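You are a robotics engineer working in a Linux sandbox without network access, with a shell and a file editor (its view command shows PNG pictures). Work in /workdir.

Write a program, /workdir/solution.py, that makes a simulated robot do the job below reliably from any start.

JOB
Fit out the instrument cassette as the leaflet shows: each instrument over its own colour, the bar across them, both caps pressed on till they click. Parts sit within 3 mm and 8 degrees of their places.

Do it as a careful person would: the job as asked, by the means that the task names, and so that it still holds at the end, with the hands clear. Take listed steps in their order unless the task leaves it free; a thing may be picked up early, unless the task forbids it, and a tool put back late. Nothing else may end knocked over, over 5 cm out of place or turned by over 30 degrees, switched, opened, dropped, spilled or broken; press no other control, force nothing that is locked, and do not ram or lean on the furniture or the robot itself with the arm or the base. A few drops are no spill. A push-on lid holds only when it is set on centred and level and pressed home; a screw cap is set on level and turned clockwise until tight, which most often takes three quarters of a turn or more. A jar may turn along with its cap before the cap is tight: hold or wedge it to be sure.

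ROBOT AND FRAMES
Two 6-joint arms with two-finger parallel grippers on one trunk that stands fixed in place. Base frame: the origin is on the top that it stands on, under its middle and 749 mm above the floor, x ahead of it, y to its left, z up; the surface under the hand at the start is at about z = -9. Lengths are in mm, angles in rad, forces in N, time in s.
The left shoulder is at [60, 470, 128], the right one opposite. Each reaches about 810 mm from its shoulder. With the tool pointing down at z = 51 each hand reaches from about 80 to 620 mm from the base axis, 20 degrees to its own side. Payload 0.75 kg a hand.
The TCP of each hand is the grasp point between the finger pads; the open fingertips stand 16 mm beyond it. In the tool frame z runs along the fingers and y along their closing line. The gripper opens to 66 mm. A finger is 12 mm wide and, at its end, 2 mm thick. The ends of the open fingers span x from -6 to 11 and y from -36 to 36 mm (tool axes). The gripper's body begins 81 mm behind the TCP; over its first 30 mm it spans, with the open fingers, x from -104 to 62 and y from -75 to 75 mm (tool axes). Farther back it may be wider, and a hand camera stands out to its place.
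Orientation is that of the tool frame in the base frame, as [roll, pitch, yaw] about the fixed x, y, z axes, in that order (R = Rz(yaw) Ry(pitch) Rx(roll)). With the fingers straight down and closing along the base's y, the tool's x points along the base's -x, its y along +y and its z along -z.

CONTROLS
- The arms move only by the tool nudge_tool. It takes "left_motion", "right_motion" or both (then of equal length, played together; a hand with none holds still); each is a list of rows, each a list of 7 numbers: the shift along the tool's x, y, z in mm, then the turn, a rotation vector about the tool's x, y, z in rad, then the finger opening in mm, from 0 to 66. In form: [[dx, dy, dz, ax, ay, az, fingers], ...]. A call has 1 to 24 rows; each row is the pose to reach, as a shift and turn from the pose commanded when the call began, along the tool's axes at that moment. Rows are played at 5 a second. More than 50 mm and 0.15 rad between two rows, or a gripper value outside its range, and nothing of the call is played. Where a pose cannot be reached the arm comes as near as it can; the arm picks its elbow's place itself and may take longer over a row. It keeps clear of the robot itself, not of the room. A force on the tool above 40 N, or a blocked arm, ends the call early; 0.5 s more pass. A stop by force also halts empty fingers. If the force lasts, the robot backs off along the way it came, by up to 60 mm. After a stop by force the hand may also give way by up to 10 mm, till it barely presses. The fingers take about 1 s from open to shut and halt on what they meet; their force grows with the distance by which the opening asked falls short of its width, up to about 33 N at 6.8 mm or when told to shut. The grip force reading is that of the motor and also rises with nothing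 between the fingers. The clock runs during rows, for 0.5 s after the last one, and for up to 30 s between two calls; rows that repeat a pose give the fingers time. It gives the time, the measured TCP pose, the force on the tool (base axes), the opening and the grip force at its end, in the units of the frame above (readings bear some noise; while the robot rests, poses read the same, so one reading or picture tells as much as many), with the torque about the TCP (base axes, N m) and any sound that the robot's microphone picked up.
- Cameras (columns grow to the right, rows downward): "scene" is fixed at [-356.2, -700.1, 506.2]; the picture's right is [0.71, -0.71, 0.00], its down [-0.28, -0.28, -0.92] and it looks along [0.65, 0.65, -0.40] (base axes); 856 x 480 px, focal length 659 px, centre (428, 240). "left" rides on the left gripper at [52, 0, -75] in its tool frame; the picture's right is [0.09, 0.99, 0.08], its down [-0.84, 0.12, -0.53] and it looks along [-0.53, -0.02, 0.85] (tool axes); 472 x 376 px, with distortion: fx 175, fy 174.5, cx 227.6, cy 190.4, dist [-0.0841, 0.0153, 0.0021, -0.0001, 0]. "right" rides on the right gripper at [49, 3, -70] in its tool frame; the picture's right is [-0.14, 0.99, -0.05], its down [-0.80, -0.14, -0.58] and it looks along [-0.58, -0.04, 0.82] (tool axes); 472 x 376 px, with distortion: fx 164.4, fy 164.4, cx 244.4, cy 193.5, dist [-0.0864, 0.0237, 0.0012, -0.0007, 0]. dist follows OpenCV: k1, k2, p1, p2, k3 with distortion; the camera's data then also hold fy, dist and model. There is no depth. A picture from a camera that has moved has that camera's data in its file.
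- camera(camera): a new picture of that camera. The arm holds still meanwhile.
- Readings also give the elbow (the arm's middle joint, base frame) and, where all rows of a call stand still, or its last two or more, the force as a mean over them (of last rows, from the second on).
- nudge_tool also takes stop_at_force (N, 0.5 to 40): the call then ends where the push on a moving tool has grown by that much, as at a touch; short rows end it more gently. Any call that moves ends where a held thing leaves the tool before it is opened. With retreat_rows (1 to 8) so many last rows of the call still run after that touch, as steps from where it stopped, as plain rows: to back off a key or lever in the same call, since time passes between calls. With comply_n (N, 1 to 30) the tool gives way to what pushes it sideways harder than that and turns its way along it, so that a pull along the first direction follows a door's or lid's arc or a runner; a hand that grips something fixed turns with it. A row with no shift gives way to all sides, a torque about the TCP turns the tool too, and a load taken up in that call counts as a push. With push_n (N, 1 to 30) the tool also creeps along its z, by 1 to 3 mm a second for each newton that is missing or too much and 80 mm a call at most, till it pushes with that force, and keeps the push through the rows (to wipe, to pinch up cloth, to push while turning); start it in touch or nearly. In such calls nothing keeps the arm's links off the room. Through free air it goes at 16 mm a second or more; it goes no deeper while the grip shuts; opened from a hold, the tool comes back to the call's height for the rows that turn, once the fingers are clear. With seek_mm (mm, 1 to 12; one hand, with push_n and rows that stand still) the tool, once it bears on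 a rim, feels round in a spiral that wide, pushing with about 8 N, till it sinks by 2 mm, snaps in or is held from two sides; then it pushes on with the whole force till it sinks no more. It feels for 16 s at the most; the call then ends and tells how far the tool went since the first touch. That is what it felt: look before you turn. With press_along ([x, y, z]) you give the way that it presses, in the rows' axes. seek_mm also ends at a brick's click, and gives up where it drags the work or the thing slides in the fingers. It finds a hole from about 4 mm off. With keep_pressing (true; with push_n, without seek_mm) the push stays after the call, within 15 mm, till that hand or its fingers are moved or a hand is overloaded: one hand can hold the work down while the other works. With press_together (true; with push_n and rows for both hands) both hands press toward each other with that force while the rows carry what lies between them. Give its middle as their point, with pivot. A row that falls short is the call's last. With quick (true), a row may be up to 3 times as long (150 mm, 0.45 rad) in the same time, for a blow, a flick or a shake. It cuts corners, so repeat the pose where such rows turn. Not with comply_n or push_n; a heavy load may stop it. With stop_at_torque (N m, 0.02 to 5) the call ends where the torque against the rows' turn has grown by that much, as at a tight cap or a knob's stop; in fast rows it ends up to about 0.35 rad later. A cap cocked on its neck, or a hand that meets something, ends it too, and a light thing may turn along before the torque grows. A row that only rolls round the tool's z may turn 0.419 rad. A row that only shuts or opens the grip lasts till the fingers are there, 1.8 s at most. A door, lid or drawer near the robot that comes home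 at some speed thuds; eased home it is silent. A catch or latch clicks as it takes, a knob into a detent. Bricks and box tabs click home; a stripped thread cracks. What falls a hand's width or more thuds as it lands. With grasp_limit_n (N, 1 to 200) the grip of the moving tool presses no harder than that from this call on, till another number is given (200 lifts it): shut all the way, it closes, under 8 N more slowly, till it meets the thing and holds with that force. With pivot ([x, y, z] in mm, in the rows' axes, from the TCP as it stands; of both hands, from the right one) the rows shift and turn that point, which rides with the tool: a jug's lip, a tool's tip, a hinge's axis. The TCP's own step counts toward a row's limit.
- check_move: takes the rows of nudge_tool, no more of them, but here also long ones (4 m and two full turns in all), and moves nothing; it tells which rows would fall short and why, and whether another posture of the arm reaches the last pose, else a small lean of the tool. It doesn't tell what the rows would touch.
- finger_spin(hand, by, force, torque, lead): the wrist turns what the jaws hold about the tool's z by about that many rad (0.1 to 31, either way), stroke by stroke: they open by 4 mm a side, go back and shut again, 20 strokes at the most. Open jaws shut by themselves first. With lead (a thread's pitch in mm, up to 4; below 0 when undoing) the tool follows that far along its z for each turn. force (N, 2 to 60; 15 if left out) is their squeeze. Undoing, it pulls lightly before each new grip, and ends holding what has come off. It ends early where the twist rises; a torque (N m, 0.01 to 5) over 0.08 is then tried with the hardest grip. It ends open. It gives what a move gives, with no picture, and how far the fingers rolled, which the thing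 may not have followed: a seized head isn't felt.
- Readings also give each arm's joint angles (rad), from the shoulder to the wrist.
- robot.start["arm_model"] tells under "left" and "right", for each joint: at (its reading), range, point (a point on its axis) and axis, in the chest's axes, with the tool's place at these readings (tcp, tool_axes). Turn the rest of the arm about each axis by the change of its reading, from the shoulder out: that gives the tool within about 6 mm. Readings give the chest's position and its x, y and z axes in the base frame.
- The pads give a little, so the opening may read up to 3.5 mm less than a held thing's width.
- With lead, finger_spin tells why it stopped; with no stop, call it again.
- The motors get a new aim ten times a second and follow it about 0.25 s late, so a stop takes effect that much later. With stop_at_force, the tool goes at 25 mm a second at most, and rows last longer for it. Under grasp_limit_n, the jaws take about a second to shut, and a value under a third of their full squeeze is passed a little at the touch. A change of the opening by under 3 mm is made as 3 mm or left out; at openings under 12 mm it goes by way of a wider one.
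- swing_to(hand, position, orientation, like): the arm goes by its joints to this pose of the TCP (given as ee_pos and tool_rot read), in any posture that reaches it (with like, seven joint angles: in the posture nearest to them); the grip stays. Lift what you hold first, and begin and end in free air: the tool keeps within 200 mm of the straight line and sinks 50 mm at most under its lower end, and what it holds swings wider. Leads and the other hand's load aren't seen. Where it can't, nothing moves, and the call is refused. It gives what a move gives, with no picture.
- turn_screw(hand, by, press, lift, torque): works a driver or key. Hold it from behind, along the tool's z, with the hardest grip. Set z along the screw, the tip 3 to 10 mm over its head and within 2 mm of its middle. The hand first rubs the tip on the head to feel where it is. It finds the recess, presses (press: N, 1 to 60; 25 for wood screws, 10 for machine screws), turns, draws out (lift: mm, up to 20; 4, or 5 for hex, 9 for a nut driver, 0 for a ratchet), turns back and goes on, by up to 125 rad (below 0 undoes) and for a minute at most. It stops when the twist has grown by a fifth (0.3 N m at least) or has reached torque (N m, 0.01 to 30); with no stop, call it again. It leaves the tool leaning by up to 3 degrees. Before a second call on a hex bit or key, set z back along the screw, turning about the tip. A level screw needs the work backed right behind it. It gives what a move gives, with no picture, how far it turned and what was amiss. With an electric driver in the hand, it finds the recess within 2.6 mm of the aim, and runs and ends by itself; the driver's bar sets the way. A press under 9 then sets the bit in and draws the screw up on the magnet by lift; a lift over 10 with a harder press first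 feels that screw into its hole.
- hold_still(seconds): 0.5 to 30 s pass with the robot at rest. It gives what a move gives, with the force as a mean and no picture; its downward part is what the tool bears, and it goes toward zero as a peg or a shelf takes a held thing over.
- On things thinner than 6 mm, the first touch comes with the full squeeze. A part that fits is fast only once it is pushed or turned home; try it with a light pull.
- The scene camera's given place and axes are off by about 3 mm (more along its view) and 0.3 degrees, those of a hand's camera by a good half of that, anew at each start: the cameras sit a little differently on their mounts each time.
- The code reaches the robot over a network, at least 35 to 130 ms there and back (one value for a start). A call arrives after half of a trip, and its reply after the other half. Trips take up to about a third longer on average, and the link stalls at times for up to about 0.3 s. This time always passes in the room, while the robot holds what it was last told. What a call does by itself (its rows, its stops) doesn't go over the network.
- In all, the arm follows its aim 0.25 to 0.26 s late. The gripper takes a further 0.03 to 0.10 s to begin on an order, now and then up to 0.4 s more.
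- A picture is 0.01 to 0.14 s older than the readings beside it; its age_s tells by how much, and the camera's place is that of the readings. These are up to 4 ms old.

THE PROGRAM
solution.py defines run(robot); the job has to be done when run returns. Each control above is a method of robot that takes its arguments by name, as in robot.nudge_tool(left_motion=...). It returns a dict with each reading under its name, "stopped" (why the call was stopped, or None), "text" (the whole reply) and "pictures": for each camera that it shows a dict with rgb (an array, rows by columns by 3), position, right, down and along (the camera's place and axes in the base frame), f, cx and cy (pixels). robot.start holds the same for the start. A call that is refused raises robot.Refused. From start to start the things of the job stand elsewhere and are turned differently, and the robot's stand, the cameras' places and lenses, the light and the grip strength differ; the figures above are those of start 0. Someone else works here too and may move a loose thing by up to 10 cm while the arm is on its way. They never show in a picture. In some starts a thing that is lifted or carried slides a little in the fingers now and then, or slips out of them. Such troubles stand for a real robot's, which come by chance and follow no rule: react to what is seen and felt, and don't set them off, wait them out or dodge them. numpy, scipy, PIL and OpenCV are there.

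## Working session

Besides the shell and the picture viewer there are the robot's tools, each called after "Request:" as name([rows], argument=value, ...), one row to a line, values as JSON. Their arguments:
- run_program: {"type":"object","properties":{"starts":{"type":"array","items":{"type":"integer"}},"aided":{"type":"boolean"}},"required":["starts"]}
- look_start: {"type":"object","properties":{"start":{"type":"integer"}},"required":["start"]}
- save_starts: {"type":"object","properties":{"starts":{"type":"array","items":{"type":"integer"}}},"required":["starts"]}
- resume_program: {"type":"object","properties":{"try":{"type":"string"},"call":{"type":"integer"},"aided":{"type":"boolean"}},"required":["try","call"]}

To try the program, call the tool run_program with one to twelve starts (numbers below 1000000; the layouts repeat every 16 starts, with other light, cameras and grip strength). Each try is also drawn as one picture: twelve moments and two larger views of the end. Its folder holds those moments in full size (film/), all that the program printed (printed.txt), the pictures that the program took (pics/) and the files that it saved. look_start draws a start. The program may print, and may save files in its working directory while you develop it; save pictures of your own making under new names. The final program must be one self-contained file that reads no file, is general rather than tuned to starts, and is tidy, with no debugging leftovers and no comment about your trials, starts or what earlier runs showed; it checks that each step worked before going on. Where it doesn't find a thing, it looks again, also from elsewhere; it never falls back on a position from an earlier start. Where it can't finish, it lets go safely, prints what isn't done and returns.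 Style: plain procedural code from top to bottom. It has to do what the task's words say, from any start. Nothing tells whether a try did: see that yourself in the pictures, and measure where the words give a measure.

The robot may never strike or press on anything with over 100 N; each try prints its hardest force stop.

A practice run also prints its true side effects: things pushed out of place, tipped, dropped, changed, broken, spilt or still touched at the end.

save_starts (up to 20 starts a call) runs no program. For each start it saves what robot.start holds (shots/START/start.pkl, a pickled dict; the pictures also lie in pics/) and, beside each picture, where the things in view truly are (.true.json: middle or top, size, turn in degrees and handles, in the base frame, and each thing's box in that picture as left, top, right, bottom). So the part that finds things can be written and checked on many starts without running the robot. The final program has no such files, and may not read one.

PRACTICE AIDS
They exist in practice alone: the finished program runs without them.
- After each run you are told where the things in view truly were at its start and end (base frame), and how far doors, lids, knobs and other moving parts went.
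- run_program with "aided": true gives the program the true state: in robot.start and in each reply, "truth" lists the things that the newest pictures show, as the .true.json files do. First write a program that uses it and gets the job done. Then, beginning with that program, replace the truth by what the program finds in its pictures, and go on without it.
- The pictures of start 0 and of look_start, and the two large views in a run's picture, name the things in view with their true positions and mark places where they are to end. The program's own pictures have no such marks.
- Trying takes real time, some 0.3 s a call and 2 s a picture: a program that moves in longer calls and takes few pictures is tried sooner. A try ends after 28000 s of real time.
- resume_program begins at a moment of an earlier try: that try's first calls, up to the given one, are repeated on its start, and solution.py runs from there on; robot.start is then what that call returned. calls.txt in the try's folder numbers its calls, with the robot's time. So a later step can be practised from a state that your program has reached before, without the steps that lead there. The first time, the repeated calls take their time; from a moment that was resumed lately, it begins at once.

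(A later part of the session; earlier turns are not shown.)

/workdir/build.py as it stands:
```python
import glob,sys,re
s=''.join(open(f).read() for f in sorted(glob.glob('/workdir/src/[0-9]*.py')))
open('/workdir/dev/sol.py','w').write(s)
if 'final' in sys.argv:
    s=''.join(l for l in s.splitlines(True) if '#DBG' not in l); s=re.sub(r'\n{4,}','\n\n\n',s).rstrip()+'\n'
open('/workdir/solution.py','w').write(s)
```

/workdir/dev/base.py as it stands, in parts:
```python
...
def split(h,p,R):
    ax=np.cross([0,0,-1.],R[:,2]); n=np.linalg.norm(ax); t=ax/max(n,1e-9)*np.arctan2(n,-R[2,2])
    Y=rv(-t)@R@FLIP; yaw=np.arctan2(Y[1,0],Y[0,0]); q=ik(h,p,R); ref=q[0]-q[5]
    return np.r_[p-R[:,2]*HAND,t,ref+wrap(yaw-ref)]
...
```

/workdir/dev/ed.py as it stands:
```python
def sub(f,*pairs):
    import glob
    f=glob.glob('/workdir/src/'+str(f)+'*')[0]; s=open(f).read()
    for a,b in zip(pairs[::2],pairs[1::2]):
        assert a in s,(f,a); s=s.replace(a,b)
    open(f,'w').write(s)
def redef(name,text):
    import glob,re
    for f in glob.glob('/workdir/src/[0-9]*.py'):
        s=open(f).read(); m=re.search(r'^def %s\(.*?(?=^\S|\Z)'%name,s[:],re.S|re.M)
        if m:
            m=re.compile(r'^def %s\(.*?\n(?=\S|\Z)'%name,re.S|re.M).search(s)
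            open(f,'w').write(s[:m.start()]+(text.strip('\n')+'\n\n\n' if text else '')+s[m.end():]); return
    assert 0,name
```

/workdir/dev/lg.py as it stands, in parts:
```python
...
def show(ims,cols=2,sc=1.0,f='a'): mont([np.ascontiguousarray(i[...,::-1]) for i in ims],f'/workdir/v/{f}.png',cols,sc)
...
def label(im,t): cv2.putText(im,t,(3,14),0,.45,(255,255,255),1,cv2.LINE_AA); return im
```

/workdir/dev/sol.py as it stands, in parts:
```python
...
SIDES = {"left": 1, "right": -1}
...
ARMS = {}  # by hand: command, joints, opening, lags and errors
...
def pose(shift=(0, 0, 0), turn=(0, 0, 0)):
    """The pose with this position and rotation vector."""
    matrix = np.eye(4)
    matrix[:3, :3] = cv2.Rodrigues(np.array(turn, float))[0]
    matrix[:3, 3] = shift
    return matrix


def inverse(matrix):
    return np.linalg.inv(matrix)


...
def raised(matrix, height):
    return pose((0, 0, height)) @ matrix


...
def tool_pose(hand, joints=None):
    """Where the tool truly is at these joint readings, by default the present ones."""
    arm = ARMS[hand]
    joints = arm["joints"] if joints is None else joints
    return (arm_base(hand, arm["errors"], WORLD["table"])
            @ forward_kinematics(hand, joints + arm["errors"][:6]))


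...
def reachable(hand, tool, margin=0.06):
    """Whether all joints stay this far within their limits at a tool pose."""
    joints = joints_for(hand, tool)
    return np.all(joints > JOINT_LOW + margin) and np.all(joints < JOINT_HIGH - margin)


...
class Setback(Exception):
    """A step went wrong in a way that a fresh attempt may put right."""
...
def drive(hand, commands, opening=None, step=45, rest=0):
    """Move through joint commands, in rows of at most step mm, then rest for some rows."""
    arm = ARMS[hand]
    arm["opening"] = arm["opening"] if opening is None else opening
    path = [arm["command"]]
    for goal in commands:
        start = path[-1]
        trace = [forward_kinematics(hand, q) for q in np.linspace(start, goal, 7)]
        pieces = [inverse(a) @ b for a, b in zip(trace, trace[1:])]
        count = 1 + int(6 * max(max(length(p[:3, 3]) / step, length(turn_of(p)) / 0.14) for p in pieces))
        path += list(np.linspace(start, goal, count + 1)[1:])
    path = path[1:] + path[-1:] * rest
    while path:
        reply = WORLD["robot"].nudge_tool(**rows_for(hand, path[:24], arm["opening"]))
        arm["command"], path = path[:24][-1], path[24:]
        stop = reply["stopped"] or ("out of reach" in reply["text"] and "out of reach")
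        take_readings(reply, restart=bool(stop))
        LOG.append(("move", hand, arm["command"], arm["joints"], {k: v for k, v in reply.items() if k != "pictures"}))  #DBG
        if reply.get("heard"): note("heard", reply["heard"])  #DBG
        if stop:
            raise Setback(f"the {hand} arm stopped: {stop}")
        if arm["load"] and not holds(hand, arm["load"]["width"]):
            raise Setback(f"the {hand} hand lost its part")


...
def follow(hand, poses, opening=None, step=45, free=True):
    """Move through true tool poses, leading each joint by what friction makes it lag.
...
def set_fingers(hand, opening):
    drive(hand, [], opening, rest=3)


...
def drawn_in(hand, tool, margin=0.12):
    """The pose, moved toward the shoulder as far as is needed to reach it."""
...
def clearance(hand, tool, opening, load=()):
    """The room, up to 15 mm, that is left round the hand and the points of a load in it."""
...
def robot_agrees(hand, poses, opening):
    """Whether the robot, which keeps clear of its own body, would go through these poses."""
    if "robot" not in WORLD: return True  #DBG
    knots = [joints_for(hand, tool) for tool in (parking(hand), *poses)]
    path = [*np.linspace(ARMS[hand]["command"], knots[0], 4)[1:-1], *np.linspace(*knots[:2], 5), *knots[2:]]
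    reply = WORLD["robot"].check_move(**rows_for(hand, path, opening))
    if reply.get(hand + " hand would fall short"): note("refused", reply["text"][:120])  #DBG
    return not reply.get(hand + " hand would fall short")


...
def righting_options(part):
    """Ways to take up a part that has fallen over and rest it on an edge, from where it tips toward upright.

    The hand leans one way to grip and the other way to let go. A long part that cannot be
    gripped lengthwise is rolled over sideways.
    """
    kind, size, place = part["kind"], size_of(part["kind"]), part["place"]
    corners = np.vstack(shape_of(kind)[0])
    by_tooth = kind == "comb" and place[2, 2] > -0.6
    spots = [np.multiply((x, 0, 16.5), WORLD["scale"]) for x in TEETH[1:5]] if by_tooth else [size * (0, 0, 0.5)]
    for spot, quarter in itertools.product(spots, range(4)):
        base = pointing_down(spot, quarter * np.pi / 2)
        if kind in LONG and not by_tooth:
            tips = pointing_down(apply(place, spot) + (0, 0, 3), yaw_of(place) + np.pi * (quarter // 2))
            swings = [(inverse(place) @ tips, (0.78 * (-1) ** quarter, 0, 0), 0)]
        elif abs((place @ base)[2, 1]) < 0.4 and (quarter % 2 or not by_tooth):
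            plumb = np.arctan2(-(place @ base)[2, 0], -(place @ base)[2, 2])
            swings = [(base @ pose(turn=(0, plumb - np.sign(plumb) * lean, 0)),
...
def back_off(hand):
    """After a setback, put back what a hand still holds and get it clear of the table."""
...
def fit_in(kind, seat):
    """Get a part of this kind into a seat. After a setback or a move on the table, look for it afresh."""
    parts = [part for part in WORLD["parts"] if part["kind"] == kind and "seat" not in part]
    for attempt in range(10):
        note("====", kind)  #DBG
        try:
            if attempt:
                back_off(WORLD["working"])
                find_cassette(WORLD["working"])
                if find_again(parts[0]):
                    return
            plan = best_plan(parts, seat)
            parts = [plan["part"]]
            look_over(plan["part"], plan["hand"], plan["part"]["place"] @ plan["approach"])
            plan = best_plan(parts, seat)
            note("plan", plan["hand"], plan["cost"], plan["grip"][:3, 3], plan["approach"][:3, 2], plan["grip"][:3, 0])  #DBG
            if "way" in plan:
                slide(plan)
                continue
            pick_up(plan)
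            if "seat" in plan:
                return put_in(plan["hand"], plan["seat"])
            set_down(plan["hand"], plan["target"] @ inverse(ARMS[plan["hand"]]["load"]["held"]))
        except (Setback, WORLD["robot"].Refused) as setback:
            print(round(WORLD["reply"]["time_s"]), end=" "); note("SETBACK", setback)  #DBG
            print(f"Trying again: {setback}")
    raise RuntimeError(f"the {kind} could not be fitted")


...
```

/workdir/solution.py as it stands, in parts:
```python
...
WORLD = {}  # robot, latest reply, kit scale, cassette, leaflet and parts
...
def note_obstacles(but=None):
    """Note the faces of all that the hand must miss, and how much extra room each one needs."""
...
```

```bash
cd /workdir && head -3 runs/039_start100/calls.txt; awk 'NR>95' runs/039_start100/calls.txt | cut -c1-60 | awk '{printf "%s; ", $0} END{print ""}' | sed 's/nudge_tool/N/g; s/check_move/c/g; s/camera/CAM/g; s/  */ /g' | cut -c1-7000; cat dev/pv.py
```

```text
1 0.8 s swing_to
2 3.0 s nudge_tool
3 3.8 s swing_to
96 166.5 s c; 97 166.6 s c; 98 167.0 s c; 99 170.9 s N; 100 171.2 s CAM; 101 171.4 s c; 102 171.5 s c; 103 171.6 s c; 104 171.7 s c; 105 173.4 s N; 106 174.8 s N; 107 174.9 s CAM; 108 176.2 s N; 109 177.4 s N; 110 178.8 s N; 111 181.0 s N; 112 181.1 s CAM; 113 183.8 s N; 114 184.0 s CAM; 115 185.9 s N; 116 186.0 s CAM; 117 187.8 s N; 118 189.6 s N; 119 189.7 s CAM; 120 191.3 s N; 121 193.5 s N; 122 195.3 s N; 123 195.4 s CAM; 124 197.5 s N; 125 197.6 s CAM; 126 198.1 s c; 127 198.2 s c; 128 198.4 s c; 129 198.5 s c; 130 198.7 s c; 131 198.8 s c; 132 199.0 s c; 133 202.7 s N; 134 203.5 s swing_to; 135 207.1 s N; 136 207.2 s CAM; 137 207.5 s c; 138 207.7 s c; 139 213.3 s N; 140 214.4 s N; 141 215.8 s N; 142 215.9 s CAM; 143 217.2 s N; 144 218.4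 s N; 145 219.6 s N; 146 221.2 s N; 147 224.3 s N; 148 225.8 s N; 149 228.4 s N; 150 229.2 s swing_to; 151 232.9 s N; 152 233.0 s CAM; 153 236.0 s N; 154 236.1 s CAM; 155 239.0 s N; 156 239.1 s CAM; 157 242.7 s N; 158 242.8 s CAM; 159 245.5 s N; 160 245.6 s CAM; 161 267.2 s c; 162 272.1 s N; 163 272.9 s swing_to; 164 273.7 s swing_to; 165 279.0 s N; 166 279.1 s CAM; 167 293.1 s c; 168 295.0 s N; 169 296.2 s N; 170 296.4 s CAM; 171 298.0 s N; 172 299.0 s N; 173 304.5 s N; 174 306.1 s N; 175 307.9 s N; 176 313.3 s N; 177 313.4 s CAM; 178 319.3 s N; 179 320.3 s N; 180 320.4 s CAM; 181 324.1 s N; 182 324.2 s CAM; 183 327.8 s N; 184 327.9 s CAM; 185 330.8 s N; 186 330.9 s CAM; 187 357.1 s c; 188 359.9 s N; 189 360.0 s CAM; 190 375.2 s c; 191 377.0 s N; 192 378.3 s N; 193 378.4 s CAM; 194 380.1 s N; 195 381.3 s N; 196 382.3 s N; 197 387.7 s N; 198 389.6 s N; 199 391.4 s N; 200 393.6 s N; 201 393.8 s CAM; 202 399.4 s N; 203 400.6 s N; 204 400.7 s CAM; 205 404.3 s N; 206 404.4 s CAM; 207 408.1 s N; 208 408.2 s CAM; 209 411.9 s N; 210 412.0 s CAM; 211 431.8 s c; 212 437.2 s N; 213 440.4 s N; 214 440.4 s CAM; 215 454.6 s c; 216 456.3 s N; 217 457.5 s N; 218 457.6 s CAM; 219 459.3 s N; 220 460.5 s N; 221 465.9 s N; 222 467.5 s N; 223 469.6 s N; 224 475.0 s N; 225 475.8 s N; 226 475.9 s CAM; 227 481.6 s N; 228 482.8 s N; 229 482.9 s CAM; 230 486.6 s N; 231 486.7 s CAM; 232 490.3 s N; 233 490.4 s CAM; 234 494.2 s N; 235 494.4 s CAM; 236 503.1 s c; 237 508.8 s N; 238 509.8 s N; 239 509.9 s CAM; 240 510.4 s c; 241 512.4 s N; 242 513.6 s N; 243 513.7 s CAM; 244 515.0 s N; 245 516.4 s N; 246 517.6 s N; 247 518.9 s N; 248 520.1 s N; 249 521.7 s N; 250 523.7 s N; 251 523.8 s CAM; 252 529.3 s N; 253 531.4 s N; 254 533.0 s N; 255 534.6 s N; 256 536.4 s N; 257 538.8 s N; 258 542.6 s N; 259 542.8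 s CAM; 260 543.1 s c; 261 548.5 s N; 262 549.5 s N; 263 549.6 s CAM; 264 549.8 s c; 265 553.4 s N; 266 553.5 s CAM; 267 553.7 s c; 268 557.3 s N; 269 557.5 s CAM; 270 557.6 s c; 271 557.7 s c; 272 561.4 s N; 273 561.5 s CAM; 274 571.4 s c; 275 571.5 s c; 276 571.9 s c; 277 572.1 s c; 278 572.3 s c; 279 572.4 s c; 280 577.8 s N; 281 581.0 s N; 282 581.1 s CAM; 283 581.7 s c; 284 581.9 s c; 285 582.2 s c; 286 582.3 s c; 287 584.4 s N; 288 585.8 s N; 289 585.9 s CAM; 290 587.4 s N; 291 588.4 s N; 292 589.6 s N; 293 590.6 s N; 294 591.6 s N; 295 592.9 s N; 296 595.3 s N; 297 600.8 s N; 298 603.4 s N; 299 603.5 s CAM; 300 603.8 s c; 301 609.4 s N; 302 610.4 s N; 303 610.5 s CAM; 304 610.7 s c; 305 614.3 s N; 306 614.4 s CAM; 307 614.5 s c; 308 618.2 s N; 309 618.3 s CAM; 310 618.5 s c; 311 618.6 s c; 312 622.3 s N; 313 622.4 s CAM; 314 631.9 s c; 315 632.1 s c; 316 632.2 s c; 317 632.4 s c; 318 632.6 s c; 319 638.0 s N; 320 641.2 s N; 321 641.4 s CAM; 322 642.3 s c; 323 642.5 s c; 324 642.6 s c; 325 642.8 s c; 326 644.6 s N; 327 645.8 s N; 328 646.0 s CAM; 329 647.2 s N; 330 648.5 s N; 331 649.7 s N; 332 652.1 s N; 333 657.6 s N; 334 658.6 s N; 335 658.7 s CAM; 336 659.0 s c; 337 664.4 s N; 338 665.4 s N; 339 665.5 s CAM; 340 665.7 s c; 341 669.3 s N; 342 669.4 s CAM; 343 669.5 s c; 344 673.1 s N; 345 673.3 s CAM; 346 673.4 s c; 347 673.5 s c; 348 677.1 s N; 349 677.2 s CAM; 350 686.5 s c; 351 686.7 s c; 352 686.9 s c; 353 687.0 s c; 354 692.4 s N; 355 695.6 s N; 356 695.7 s CAM; 357 696.7 s c; 358 696.8 s c; 359 698.7 s N; 360 700.0 s N; 361 700.1 s CAM; 362 701.3 s N; 363 702.5 s N; 364 703.5 s N; 365 704.9 s N; 366 706.1 s N; 367 708.7 s N; 368 714.1 s N; 369 715.3 s N; 370 715.4 s CAM; 371 715.7 s c; 372 721.1 s N; 373 722.1 s N; 374 722.2 s CAM; 375 722.4 s c; 376 726.0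 s N; 377 726.1 s CAM; 378 726.2 s c; 379 729.9 s N; 380 730.0 s CAM; 381 730.1 s c; 382 730.2 s c; 383 733.9 s N; 384 734.0 s CAM; 385 743.0 s c; 386 743.1 s c; 387 743.3 s c; 388 743.4 s c; 389 743.6 s c; 390 749.0 s N; 391 752.2 s N; 392 752.3 s CAM; 393 753.6 s c; 394 753.7 s c; 395 753.9 s c; 396 754.0 s c; 397 755.7 s N; 398 757.1 s N; 399 757.2 s CAM; 400 758.5 s N; 401 759.7 s N; 402 760.9 s N; 403 763.3 s N; 404 768.8 s N; 405 769.8 s N; 406 769.9 s CAM; 407 770.2 s c; 408 775.6 s N; 409 776.7 s N; 410 776.8 s CAM; 411 777.0 s c; 412 780.6 s N; 413 780.7 s CAM; 414 780.8 s c; 415 784.5 s N; 416 784.6 s CAM; 417 784.7 s c; 418 784.8 s c; 419 788.5 s N; 420 788.6 s CAM; 421 797.4 s c; 422 797.5 s c; 423 797.8 s c; 424 797.9 s c; 425 798.1 s c; 426 803.5 s N; 427 806.7 s N; 428 806.9 s CAM; 429 808.0 s c; 430 808.1 s c; 431 808.4 s c; 432 808.5 s c; 433 810.2 s N; 434 811.6 s N; 435 811.7 s CAM; 436 813.0 s N; 437 814.2 s N; 438 815.6 s N; 439 816.8 s N; 440 819.2 s N; 441 824.6 s N; 442 825.7 s N; 443 826.5 s swing_to; 444 827.5 s N; 445 828.3 s swing_to; 
from lg import *
# pv.py cols scale run:start:id|tTIME ...
ims=[]; C={}
for a in sys.argv[3:]:
    r,s,*I=a.split(':')
    L,P=load(int(r),s); t=0; T={}
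    for e in L:
        if e[0]=='move': t=e[4]['time_s']
        if e[0]=='pic': T[e[1]['id']]=t
    for i in I:
        i=min(T,key=lambda k:abs(T[k]-float(i[1:]))) if i[0]=='t' else int(i)
        ims.append(label(P[i]['rgb'].copy(),'s%s #%d t%d'%(s,i,T[i])))
show(ims,int(sys.argv[1]),float(sys.argv[2]))
```

```bash
cd /workdir/dev && cat fv.py; cat > fw.py <<'E'
from lg import *
# fw.py run start cols scale n...
r,s,cols,sc=sys.argv[1:5]
ims=[]
for n in sys.argv[5:]:
    f=glob.glob('/workdir/runs/%03d_start%s/pics/%03d_*.png'%(int(r),s,int(n)))[0]
    ims.append(label(np.ascontiguousarray(cv2.imread(f)[...,::-1]),f.split('/')[-1]))
show(ims,int(cols),float(sc))
E
python3 fw.py 39 100 4 0.8 142 152 166 170 193 218 239 243 251 259 282 289 299 328 361 435
```

```text
# fv.py run start cols scale call0 call1 : pictures of a run without log
import sys,glob,cv2,os
from mont import mont
r,s,c,sc,a,b=sys.argv[1:7]
F=sorted(glob.glob('/workdir/runs/%03d_start%s/pics/*.png'%(int(r),s)),key=lambda f:int(os.path.basename(f).split('_')[0]))
ims=[]
for f in F:
    n=os.path.basename(f)[:-4]
    if int(a)<=int(n.split('_')[0])<=int(b):
        im=cv2.imread(f); cv2.putText(im,n,(3,14),0,.5,(255,255,255),1,cv2.LINE_AA); ims.append(im)
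mont(ims,'/workdir/v/a.png',int(c),float(sc))Traceback (most recent call last):
  File "/workdir/dev/fw.py", line 6, in <module>
    f=glob.glob('/workdir/runs/%03d_start%s/pics/%03d_*.png'%(int(r),s,int(n)))[0]
      ~~~~~~~~~~~~~~~~~~~~~~~~~~~~~~~~~~~~~~~~~~~~~~~~~~~~~~~~~~~~~~~~~~~~~~~~~^^^
IndexError: list index out of range
```

View /workdir/v/a.png

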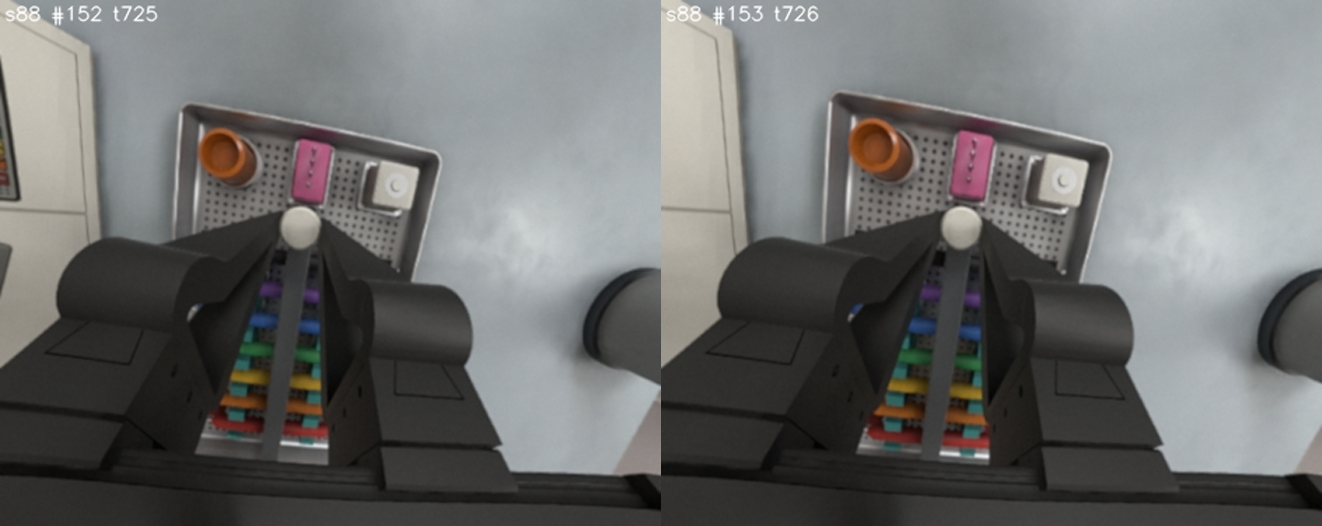

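```bash
cd /workdir/dev && cat > fw.py <<'E'
from lg import *
# fw.py run start cols scale call-numbers...
r,s,cols,sc=sys.argv[1:5]
d='/workdir/runs/%03d_start%s/'%(int(r),s)
F=sorted(glob.glob(d+'pics/*.png'),key=lambda f:int(f.split('/')[-1].split('_')[0]))
C=[l.split()[0] for l in open(d+'calls.txt') if 'camera' in l]
F=F[-len(C):]
show([label(np.ascontiguousarray(cv2.imread(F[C.index(n)])[...,::-1]),n+' '+F[C.index(n)].split('/')[-1]) for n in sys.argv[5:]],int(cols),float(sc))
E
python3 fw.py 39 100 4 0.8 142 152 166 170 193 218 239 243 251 259 282 289 299 328 361 435
```

```text
(no output)
```

View /workdir/v/a.png

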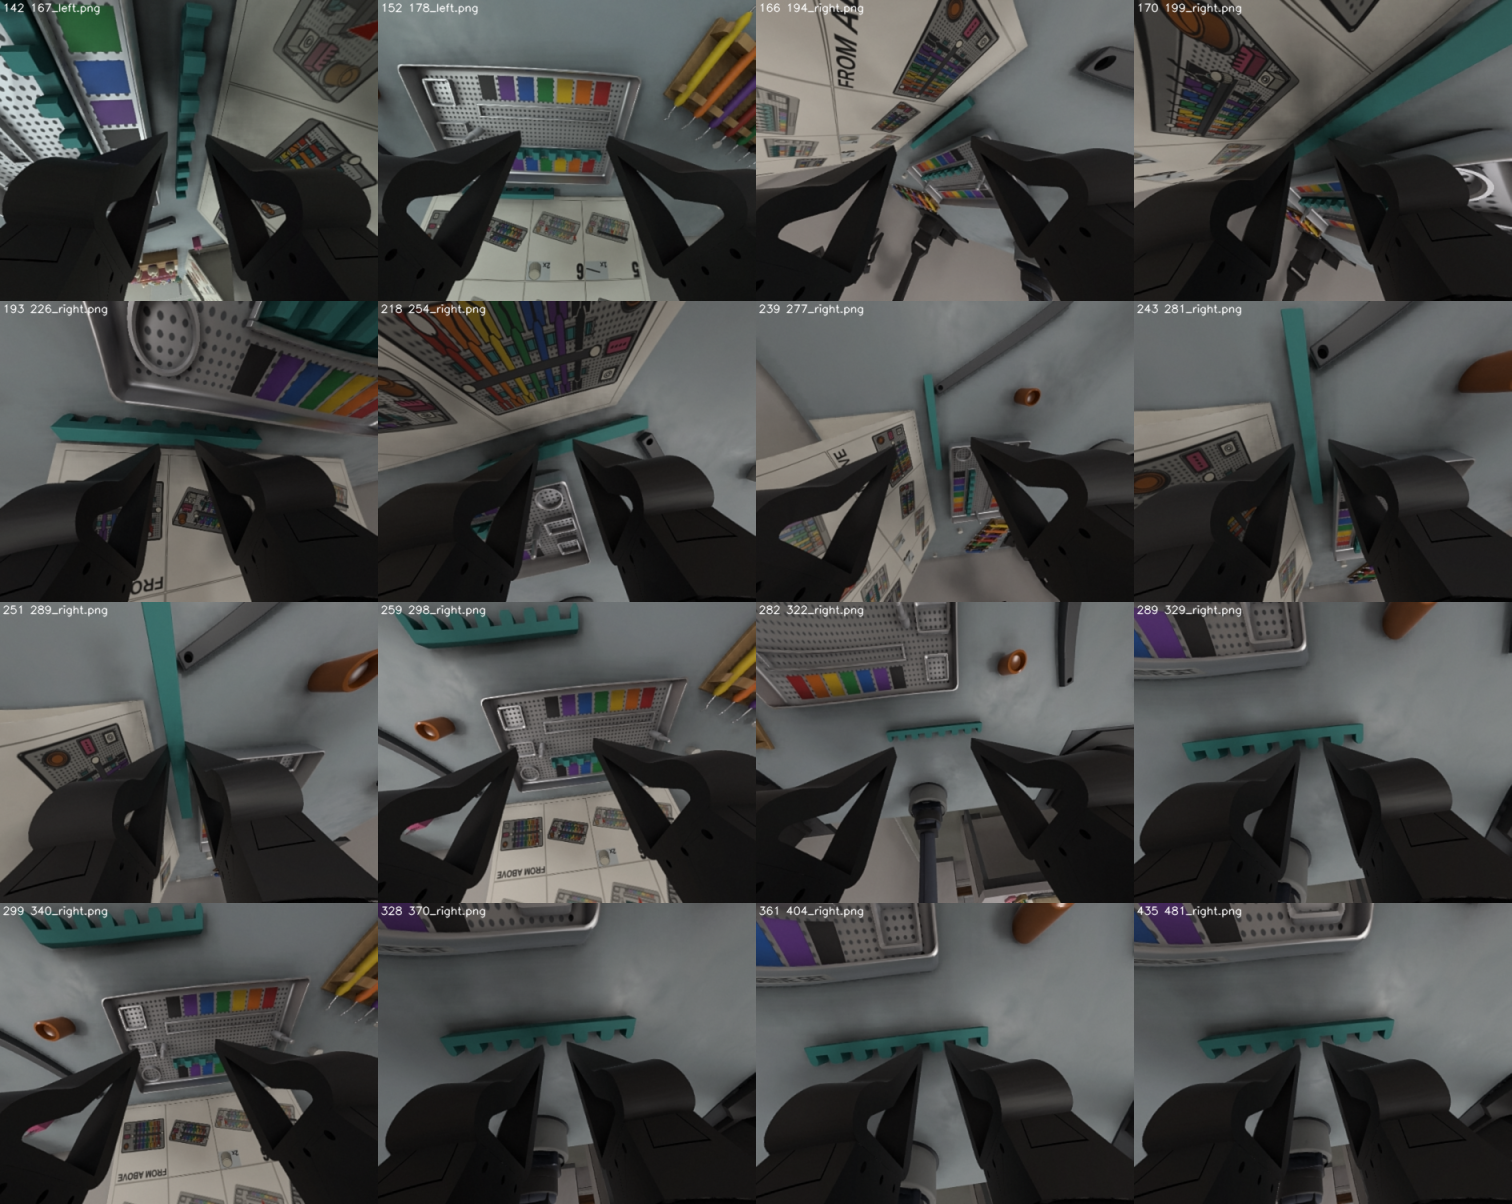

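```bash
cd /workdir && cp solution.py dev/solution_039_final.py && cat dev/droptest.txt | head -60; cat > src/95_test.py <<'E'


true_find_again = find_again  #DBG
def find_again(part):  #DBG
    if WORLD["reply"]["time_s"] > 1000: raise RuntimeError("time")  #DBG
    return true_find_again(part)  #DBG
true_prepare, true_survey = prepare, survey  #DBG
def survey(kinds):  #DBG
    true_survey(kinds[1:])  #DBG
def prepare():  #DBG
    steps = true_prepare()[1:2]  #DBG
    note_obstacles(but=WORLD["parts"][0]); find_again(WORLD["parts"][0])  #DBG
    return steps  #DBG
E
python3 build.py
```

```text
# drop test
true_put_in, dropped = put_in, []
def put_in(hand, seat):
    part = ARMS[hand]["load"]["part"]
    if any(p is part for p in dropped) or part["kind"] in ("orange", "green", "purple", "blue"):
        return true_put_in(hand, seat)
    dropped.append(part)
    g = np.random.default_rng(int(WORLD["reply"]["time_s"] * 10))
    a, b = ARMS[hand]["command"], joints_for(hand, over_seat(hand, seat, CARRY_HEIGHT - seat[2, 3])) + ARMS[hand]["command"] - ARMS[hand]["joints"]
    u = g.uniform(0, 0.75)
    drive(hand, [a + u * (b - a)])
    drive(hand, [a + (u + 0.25) * (b - a)], ARMS[hand]["load"]["width"] + 12, step=20, rest=3)
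true_fit_in = fit_in
def fit_in(kind, seat):
    try: true_fit_in(kind, seat)
    except RuntimeError as e: print("FAILED", e); back_off(WORLD["working"])
print = lambda *a, **k: None if "lost" in str(a) or "end" in k or "stopped" in str(a) else __import__("builtins").print(*a, **k)
```

Request:
resume_program(try="039_start100", call=258, aided=true)

```text
start 100: the program ran to its end; ended at 543 s after 0 calls; force stops 0; side effects: none; picture: runs/040_start100/film.png
truly, at the start (base frame, mm): instrument comb middle [472.0, 12.0, 9.0], turned 89.0 degrees; instrument comb middle [133.0, -9.0, 9.0], turned 93.0 degrees; red mirror middle [278.0, 406.0, 18.0], turned -109.0 degrees; orange probe middle [252.0, 329.0, 18.0], turned -109.0 degrees; yellow explorer middle [239.0, 290.0, 18.0], turned 71.0 degrees; green scaler middle [292.0, 444.0, 18.0], turned -109.0 degrees; blue plugger middle [319.0, 520.0, 18.0], turned -109.0 degrees; purple burnisher middle [266.0, 366.0, 18.0], turned -109.0 degrees; black excavator middle [305.0, 482.0, 18.0], turned -109.0 degrees; dappen pot middle [297.0, -167.0, 15.0], turned 92.0 degrees; bur holder middle [524.0, -360.0, 19.0], turned 105.0 degrees; pellet dispenser middle [353.0, -372.0, 15.0], turned -91.0 degrees; hold-down bar middle [362.0, -236.0, 5.0], turned 29.0 degrees; bar cap middle [521.0, 540.0, 6.0], turned 24.0 degrees; bar cap middle [402.0, 309.0, 6.0], turned 106.0 degrees; instrument cassette middle [350.0, 64.0, 22.0], turned -89.0 degrees
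truly, at the end (base frame, mm): instrument comb middle [194.0, -38.0, 5.0], turned -89.0 degrees; instrument comb middle [383.0, 92.0, 13.0], turned 91.0 degrees; red mirror middle [278.0, 406.0, 18.0], turned -109.0 degrees; orange probe middle [252.0, 329.0, 18.0], turned -109.0 degrees; yellow explorer middle [239.0, 290.0, 18.0], turned 71.0 degrees; green scaler middle [292.0, 444.0, 18.0], turned -109.0 degrees; blue plugger middle [319.0, 520.0, 18.0], turned -109.0 degrees; purple burnisher middle [266.0, 366.0, 18.0], turned -109.0 degrees; black excavator middle [305.0, 482.0, 18.0], turned -109.0 degrees; dappen pot middle [297.0, -167.0, 15.0], turned 92.0 degrees; bur holder middle [524.0, -360.0, 19.0], turned 105.0 degrees; pellet dispenser middle [353.0, -372.0, 15.0], turned -91.0 degrees; hold-down bar middle [362.0, -236.0, 5.0], turned 29.0 degrees; bar cap middle [521.0, 540.0, 6.0], turned 24.0 degrees; bar cap middle [402.0, 309.0, 6.0], turned 106.0 degrees; instrument cassette middle [351.0, 65.0, 22.0], turned -89.0 degrees
Traceback (most recent call last):
  File "solution.py", line 1894, in run
    try: job(robot)  #DBG
         ~~~^^^^^^^
  File "solution.py", line 1878, in run
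    wake(robot)
    ~~~~^^^^^^^
  File "solution.py", line 1796, in wake
    arm["mount"] = inverse(forward_kinematics(hand, arm["joints"])) @ stated_pose(robot.start["pictures"][hand])
                                                                                  ~~~~~~~~~~~~~~~~~~~~~~~^^^^^^
KeyError: 'left'
```

```bash
cd /workdir && cat >> src/95_test.py <<'E'
true_wake = wake  #DBG
def wake(robot):  #DBG
    robot.start.update(robot.hold_still(seconds=1))  #DBG
    robot.start["pictures"] = {hand: robot.camera(camera=hand)["pictures"][hand] for hand in SIDES}  #DBG
    true_wake(robot)  #DBG
    for hand in SIDES: follow(hand, [drawn_in(hand, raised(tool_pose(hand), max(5, 170 - tool_pose(hand)[2, 3])))])  #DBG
E
python3 build.py
```

```text
(no output)
```

Request:
resume_program(try="039_start100", call=258, aided=true)

```text
start 100: the program ran to its end; ended at 1023 s after 281 calls; force stops 0; side effects: none; picture: runs/041_start100/film.png
truly, at the start (base frame, mm): instrument comb middle [472.0, 12.0, 9.0], turned 89.0 degrees; instrument comb middle [133.0, -9.0, 9.0], turned 93.0 degrees; red mirror middle [278.0, 406.0, 18.0], turned -109.0 degrees; orange probe middle [252.0, 329.0, 18.0], turned -109.0 degrees; yellow explorer middle [239.0, 290.0, 18.0], turned 71.0 degrees; green scaler middle [292.0, 444.0, 18.0], turned -109.0 degrees; blue plugger middle [319.0, 520.0, 18.0], turned -109.0 degrees; purple burnisher middle [266.0, 366.0, 18.0], turned -109.0 degrees; black excavator middle [305.0, 482.0, 18.0], turned -109.0 degrees; dappen pot middle [297.0, -167.0, 15.0], turned 92.0 degrees; bur holder middle [524.0, -360.0, 19.0], turned 105.0 degrees; pellet dispenser middle [353.0, -372.0, 15.0], turned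 -91.0 degrees; hold-down bar middle [362.0, -236.0, 5.0], turned 29.0 degrees; bar cap middle [521.0, 540.0, 6.0], turned 24.0 degrees; bar cap middle [402.0, 309.0, 6.0], turned 106.0 degrees; instrument cassette middle [350.0, 64.0, 22.0], turned -89.0 degrees
truly, at the end (base frame, mm): instrument comb middle [201.0, -22.0, 5.0], turned -89.0 degrees; instrument comb middle [383.0, 92.0, 13.0], turned 91.0 degrees; red mirror middle [278.0, 406.0, 18.0], turned -109.0 degrees; orange probe middle [252.0, 329.0, 18.0], turned -109.0 degrees; yellow explorer middle [239.0, 290.0, 18.0], turned 71.0 degrees; green scaler middle [292.0, 444.0, 18.0], turned -109.0 degrees; blue plugger middle [319.0, 520.0, 18.0], turned -109.0 degrees; purple burnisher middle [266.0, 366.0, 18.0], turned -109.0 degrees; black excavator middle [305.0, 482.0, 18.0], turned -109.0 degrees; dappen pot middle [297.0, -167.0, 15.0], turned 92.0 degrees; bur holder middle [524.0, -360.0, 19.0], turned 105.0 degrees; pellet dispenser middle [353.0, -372.0, 15.0], turned -91.0 degrees; hold-down bar middle [362.0, -236.0, 5.0], turned 29.0 degrees; bar cap middle [521.0, 540.0, 6.0], turned 24.0 degrees; bar cap middle [402.0, 309.0, 6.0], turned 106.0 degrees; model molar middle [329.0, -472.0, 30.0], turned -89.0 degrees
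763 Trying again: the fingers did not get round the comb
825 Trying again: the fingers did not get round the comb
886 Trying again: the fingers did not get round the comb
946 Trying again: the fingers did not get round the comb
1006 Trying again: the fingers did not get round the comb
Traceback (most recent call last):
  File "solution.py", line 1883, in run
    fit_in(*steps[0])
    ~~~~~~^^^^^^^^^^^
  File "solution.py", line 1844, in fit_in
    if find_again(parts[0]):
       ~~~~~~~~~~^^^^^^^^^^
  File "solution.py", line 1903, in find_again
    if WORLD["reply"]["time_s"] > 1000: raise RuntimeError("time")  #DBG
                                        ^^^^^^^^^^^^^^^^^^^^^^^^^^
RuntimeError: time

Stopped, as time. Not fitted: comb.
```

```bash
cd /workdir && awk '/edge/{f=1} f' runs/041_start100/notes.txt | grep -v cassette | cut -c1-170 | head -90
```

```text
703 edge 0.08 [290.26 608.92] 0.02
733 lies 36 [206.41 -37.86   6.88] [ 0. -1.  0.] 0.95
733 ==== comb
733 refused left hand would fall short: row 6, 7, 8 (row 6: the arm would meet the other arm; short by 80.0 mm and 0.105 rad; anothe
733 refused left hand would fall short: row 6, 7, 8 (row 6: the arm would meet the other arm; short by 39.0 mm and 0.209 rad; no cle
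756 over 40 [-0.14 -0.    0.55] 0.98
756 refused left hand would fall short: row 6, 7, 8 (row 6: the arm would meet the other arm; short by 54.0 mm and 0.07 rad; another
756 refused left hand would fall short: row 6, 7, 8 (row 6: the arm would meet the other arm; short by 9.0 mm and 0.052 rad; another
756 plan right 37.05 [-39.19 -12.6   19.8 ] [ 0.    0.97 -0.25] [-0.   -0.25 -0.97]
761 near 41 [ 0.23  0.16 -0.4 ] 0.94
762 settle 1 [-0.12  0.1   0.73]
763 settle 1 [1.55 3.2  8.18]
763 SETBACK the fingers did not get round the comb
763 ==== comb
767 travel [2.56 8.4 ]
794 lies 43 [208.   -35.3    6.96] [ 0. -1.  0.] 0.95
794 refused left hand would fall short: row 6, 7, 8 (row 6: the arm would meet the other arm; short by 69.0 mm and 0.105 rad; anothe
794 refused left hand would fall short: row 6, 7, 8 (row 6: the arm would meet the other arm; short by 22.0 mm and 0.122 rad; no cle
794 refused left hand would fall short: row 7, 8 (row 7: the arm would meet the other arm; short by 126.0 mm and 0.681 rad; no clear
817 over 47 [ 0.2  -0.01  0.69] 0.98
817 refused left hand would fall short: row 6, 7, 8 (row 6: the arm would meet the other arm; short by 54.0 mm and 0.07 rad; another
817 refused left hand would fall short: row 6, 7, 8 (row 6: the arm would meet the other arm; short by 7.0 mm and 0.035 rad; another
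817 refused left hand would fall short: row 7, 8 (row 7: the arm would meet the other arm; short by 126.0 mm and 0.681 rad; no clear
817 plan right 38.86 [-13.06 -13.    16.58] [ 0.  1. -0.] [-0. -0. -1.]
822 near 48 [-0.22  0.24 -0.71] 0.88
824 settle 1 [ 0.42  0.47 -0.67]
825 settle 1 [1.06 2.98 9.57]
825 SETBACK the fingers did not get round the comb
825 ==== comb
854 lies 50 [209.06 -32.1    6.94] [ 0. -1.  0.] 0.94
854 refused left hand would fall short: row 6, 7, 8 (row 6: the arm would meet the other arm; short by 36.0 mm and 0.192 rad; no cle
876 over 54 [0.4  0.01 0.86] 0.99
876 refused left hand would fall short: row 6, 7, 8 (row 6: the arm would meet the other arm; short by 11.0 mm and 0.07 rad; another
876 plan right 39.41 [-39.19 -12.6   19.8 ] [ 0.    0.97 -0.25] [-0.   -0.25 -0.97]
876 travel [6.32]
881 near 55 [-0.47  0.14 -0.63] 0.94
883 settle 1 [-1.16 -0.2   1.17]
886 settle 3 [1.37 3.48 7.78]
886 SETBACK the fingers did not get round the comb
886 ==== comb
890 travel [5.93]
915 lies 57 [211.56 -28.25   6.85] [ 0. -1.  0.] 0.94
915 refused left hand would fall short: row 6, 7, 8 (row 6: the arm would meet the other arm; short by 34.0 mm and 0.175 rad; no cle
915 refused left hand would fall short: row 7, 8 (row 7: the arm would meet the other arm; short by 139.0 mm and 0.768 rad; no clear
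938 over 61 [0.32 0.01 0.72] 0.99
938 refused left hand would fall short: row 6, 7, 8 (row 6: the arm would meet the other arm; short by 16.0 mm and 0.087 rad; anothe
938 refused left hand would fall short: row 7, 8 (row 7: the arm would meet the other arm; short by 128.0 mm and 0.716 rad; no clear
938 plan right 40.86 [-13.06 -13.    16.58] [ 0.  1. -0.] [-0. -0. -1.]
944 near 62 [-0.11  0.14 -0.46] 0.87
945 settle 1 [-0.64 -0.16 -0.54]
946 settle 1 [0.22 3.15 9.95]
946 SETBACK the fingers did not get round the comb
946 ==== comb
975 lies 64 [212.59 -24.8    6.98] [ 0. -1.  0.] 0.94
975 refused left hand would fall short: row 6, 7, 8 (row 6: the arm would meet the other arm; short by 35.0 mm and 0.192 rad; no cle
975 refused left hand would fall short: row 7, 8 (row 7: the arm would meet the other arm; short by 138.0 mm and 0.768 rad; no clear
998 over 68 [0.1  0.01 0.5 ] 0.98
998 refused left hand would fall short: row 6, 7, 8 (row 6: the arm would meet the other arm; short by 17.0 mm and 0.105 rad; anothe
998 refused left hand would fall short: row 7, 8 (row 7: the arm would meet the other arm; short by 128.0 mm and 0.716 rad; no clear
998 plan right 42.86 [-13.06 -13.    16.58] [ 0.  1. -0.] [-0. -0. -1.]
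1004 near 69 [-0.42  0.25 -0.39] 0.87
1005 settle 1 [-0.35 -1.27 -1.38]
1006 settle 1 [0.59 1.48 9.9 ]
1006 SETBACK the fingers did not get round the comb
1006 ==== comb
1023 cpu 99.13
```

```bash
cd /workdir && cat > /tmp/e.py <<'E'
import sys; sys.path.insert(0,'/workdir/dev')
from ed import *
sub('65','(x, 0, 16.5)','(x, 0, 19.5)')
sub('90','for attempt in range(10):','for attempt in range(14):')
E
python3 /tmp/e.py && python3 build.py
```

```text
(no output)
```

Request:
resume_program(try="039_start100", call=258, aided=true)

```text
start 100: the program ran to its end; ended at 853 s after 191 calls; force stops 0; side effects: none; picture: runs/042_start100/film.png
truly, at the start (base frame, mm): instrument comb middle [472.0, 12.0, 9.0], turned 89.0 degrees; instrument comb middle [133.0, -9.0, 9.0], turned 93.0 degrees; red mirror middle [278.0, 406.0, 18.0], turned -109.0 degrees; orange probe middle [252.0, 329.0, 18.0], turned -109.0 degrees; yellow explorer middle [239.0, 290.0, 18.0], turned 71.0 degrees; green scaler middle [292.0, 444.0, 18.0], turned -109.0 degrees; blue plugger middle [319.0, 520.0, 18.0], turned -109.0 degrees; purple burnisher middle [266.0, 366.0, 18.0], turned -109.0 degrees; black excavator middle [305.0, 482.0, 18.0], turned -109.0 degrees; dappen pot middle [297.0, -167.0, 15.0], turned 92.0 degrees; bur holder middle [524.0, -360.0, 19.0], turned 105.0 degrees; pellet dispenser middle [353.0, -372.0, 15.0], turned -91.0 degrees; hold-down bar middle [362.0, -236.0, 5.0], turned 29.0 degrees; bar cap middle [521.0, 540.0, 6.0], turned 24.0 degrees; bar cap middle [402.0, 309.0, 6.0], turned 106.0 degrees; instrument cassette middle [350.0, 64.0, 22.0], turned -89.0 degrees
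truly, at the end (base frame, mm): instrument comb middle [319.0, 93.0, 13.0], turned 91.0 degrees; instrument comb middle [384.0, 93.0, 13.0], turned 90.0 degrees; red mirror middle [278.0, 406.0, 18.0], turned -109.0 degrees; orange probe middle [252.0, 329.0, 18.0], turned -109.0 degrees; yellow explorer middle [239.0, 290.0, 18.0], turned 71.0 degrees; green scaler middle [292.0, 444.0, 18.0], turned -109.0 degrees; blue plugger middle [319.0, 520.0, 18.0], turned -109.0 degrees; purple burnisher middle [266.0, 366.0, 18.0], turned -109.0 degrees; black excavator middle [305.0, 482.0, 18.0], turned -109.0 degrees; dappen pot middle [297.0, -167.0, 15.0], turned 92.0 degrees; bur holder middle [524.0, -360.0, 19.0], turned 105.0 degrees; pellet dispenser middle [353.0, -372.0, 15.0], turned -91.0 degrees; hold-down bar middle [362.0, -236.0, 5.0], turned 29.0 degrees; bar cap middle [521.0, 540.0, 6.0], turned 24.0 degrees; bar cap middle [402.0, 309.0, 6.0], turned 106.0 degrees; model molar middle [329.0, -472.0, 30.0], turned -89.0 degrees
The cassette is fitted out.
```

```bash
cd /workdir && awk '/edge/{f=1} f' runs/042_start100/notes.txt | grep -vE "cassette|refused" | cut -c1-170 | head -60
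```

```text
703 edge 0.08 [290.26 608.92] 0.02
731 lies 36 [206.51 -38.22   6.98] [ 0. -1.  0.] 0.95
731 ==== comb
753 over 40 [ 0.03 -0.    0.41] 0.98
753 plan right 37.14 [-39.24 -12.6   22.83] [ 0.    0.97 -0.25] [-0.   -0.25 -0.97]
753 travel [6.92]
758 near 41 [ 0.02  0.1  -0.24] 0.95
759 settle 1 [-0.13  0.02  0.69]
760 settle 1 [-0.12  0.62  0.15]
762 grip 12.6 13.08 [ 0.43 -0.91 -0.34]
764 held 42 [  0.45   0.01  -0.1   -1.31 -21.5   -1.72] 0.87 0.92
764 changed
764 travel [6.84]
774 ==== comb
799 lies 44 [ 168.69 -139.8     0.04] [0. 0. 1.] 0.99
815 over 48 [ 0.22 -0.37 -0.01] 0.99
815 plan right 1.09 [-7.89  0.   24.79] [-0.32  0.   -0.95] [-0.95  0.    0.32]
818 near 49 [ 0.    0.19 -0.02] 0.98
820 settle 1 [ 0.85 -0.29 -0.5 ]
821 settle 1 [ 0.73  0.36 -1.15]
822 grip 12.6 13.38 [-0.86 -0.11  2.03]
825 held 50 [ 0.2   0.09 -0.03 -2.34  1.36 -3.01] 0.93 0.92
825 changed
831 held 51 [-0.46 -0.06  0.03  2.27 10.94  1.97] 0.88 0.87
833 held 52 [-0.33  0.06  0.35 -0.96  5.93  0.37] 0.88 0.87
837 hop 0 [0. 0.] [-0.75 -0.18 -0.12 -0.75  0.56 -0.72] [-0.2 -4.8  9.2]
838 held 53 [-0.18  0.27  0.7   7.68 -1.16  5.67] 0.66 0.81
838 changed
838 down [-0.85  0.46 -0.63 -0.86  0.59 -1.07] [ 6.1  7.1 11.4]
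846 check 55 [-0.71 -0.3  -0.77  1.65  8.92  4.29] 0.97
853 cpu 45.09
```

```bash
cd /workdir && for d in runs/0[23]*; do [ -f $d/notes.txt ] && awk -v d=$d '/====/{k=$3} / grip /{g=$1;h=0} / held /{h++} /left the tool/{print d,k,$1-g,"s after grip, helds",h, $9,$10}' $d/notes.txt; done; grep -l "left the tool" runs/*/printed.txt | wc -l; ls -d runs/0[23]* | wc -l
```

```text
runs/033_start37 bar 2 s after grip, helds 1 row 7
runs/033_start44 comb 3 s after grip, helds 1 row 7
runs/033_start44 comb 2 s after grip, helds 1 row 7
runs/033_start44 bar 2 s after grip, helds 1 row 6
runs/034_start70 bar 3 s after grip, helds 1 row 8
runs/038_start85 bar 3 s after grip, helds 1 row 6
runs/038_start96 comb 3 s after grip, helds 1 row 8
10
101
```

```bash
cd /workdir && cp src/95_test.py dev/95_resume.py && cat > src/95_test.py <<'E'


true_pick_up, true_prepare, true_fit_in, dropped = pick_up, prepare, fit_in, []  #DBG
def pick_up(plan):  #DBG
    true_pick_up(plan)  #DBG
    hand, part = plan["hand"], plan["part"]  #DBG
    if any(p is part for p in dropped): return  #DBG
    dropped.append(part)  #DBG
    g = np.random.default_rng(int(WORLD["reply"]["time_s"] * 10))  #DBG
    tool, load = tool_pose(hand), ARMS[hand]["load"]  #DBG
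    for roll in g.choice((-1, 1), 8) * g.uniform(0.25, 0.7, 8):  #DBG
        goal = tool @ load["held"] @ pose(turn=(roll, 0, 0)) @ inverse(load["held"])  #DBG
        if reachable(hand, goal) and clearance(hand, goal, 40) > 3 and robot_agrees(hand, [goal], 30):  #DBG
            follow(hand, [goal]); break  #DBG
    ARMS[hand]["load"] = None  #DBG
    set_fingers(hand, 30); set_fingers(hand, 0); follow(hand, [tool])  #DBG
    ARMS[hand]["load"] = load  #DBG
    raise Setback("test drop")  #DBG
def prepare():  #DBG
    return [step for step in true_prepare() if step[0] in ("comb", "bar")]  #DBG
def fit_in(kind, seat):  #DBG
    try: true_fit_in(kind, seat)  #DBG
    except RuntimeError as e: print("FAILED", e); back_off(WORLD["working"])  #DBG
E
python3 build.py
```

```text
(no output)
```

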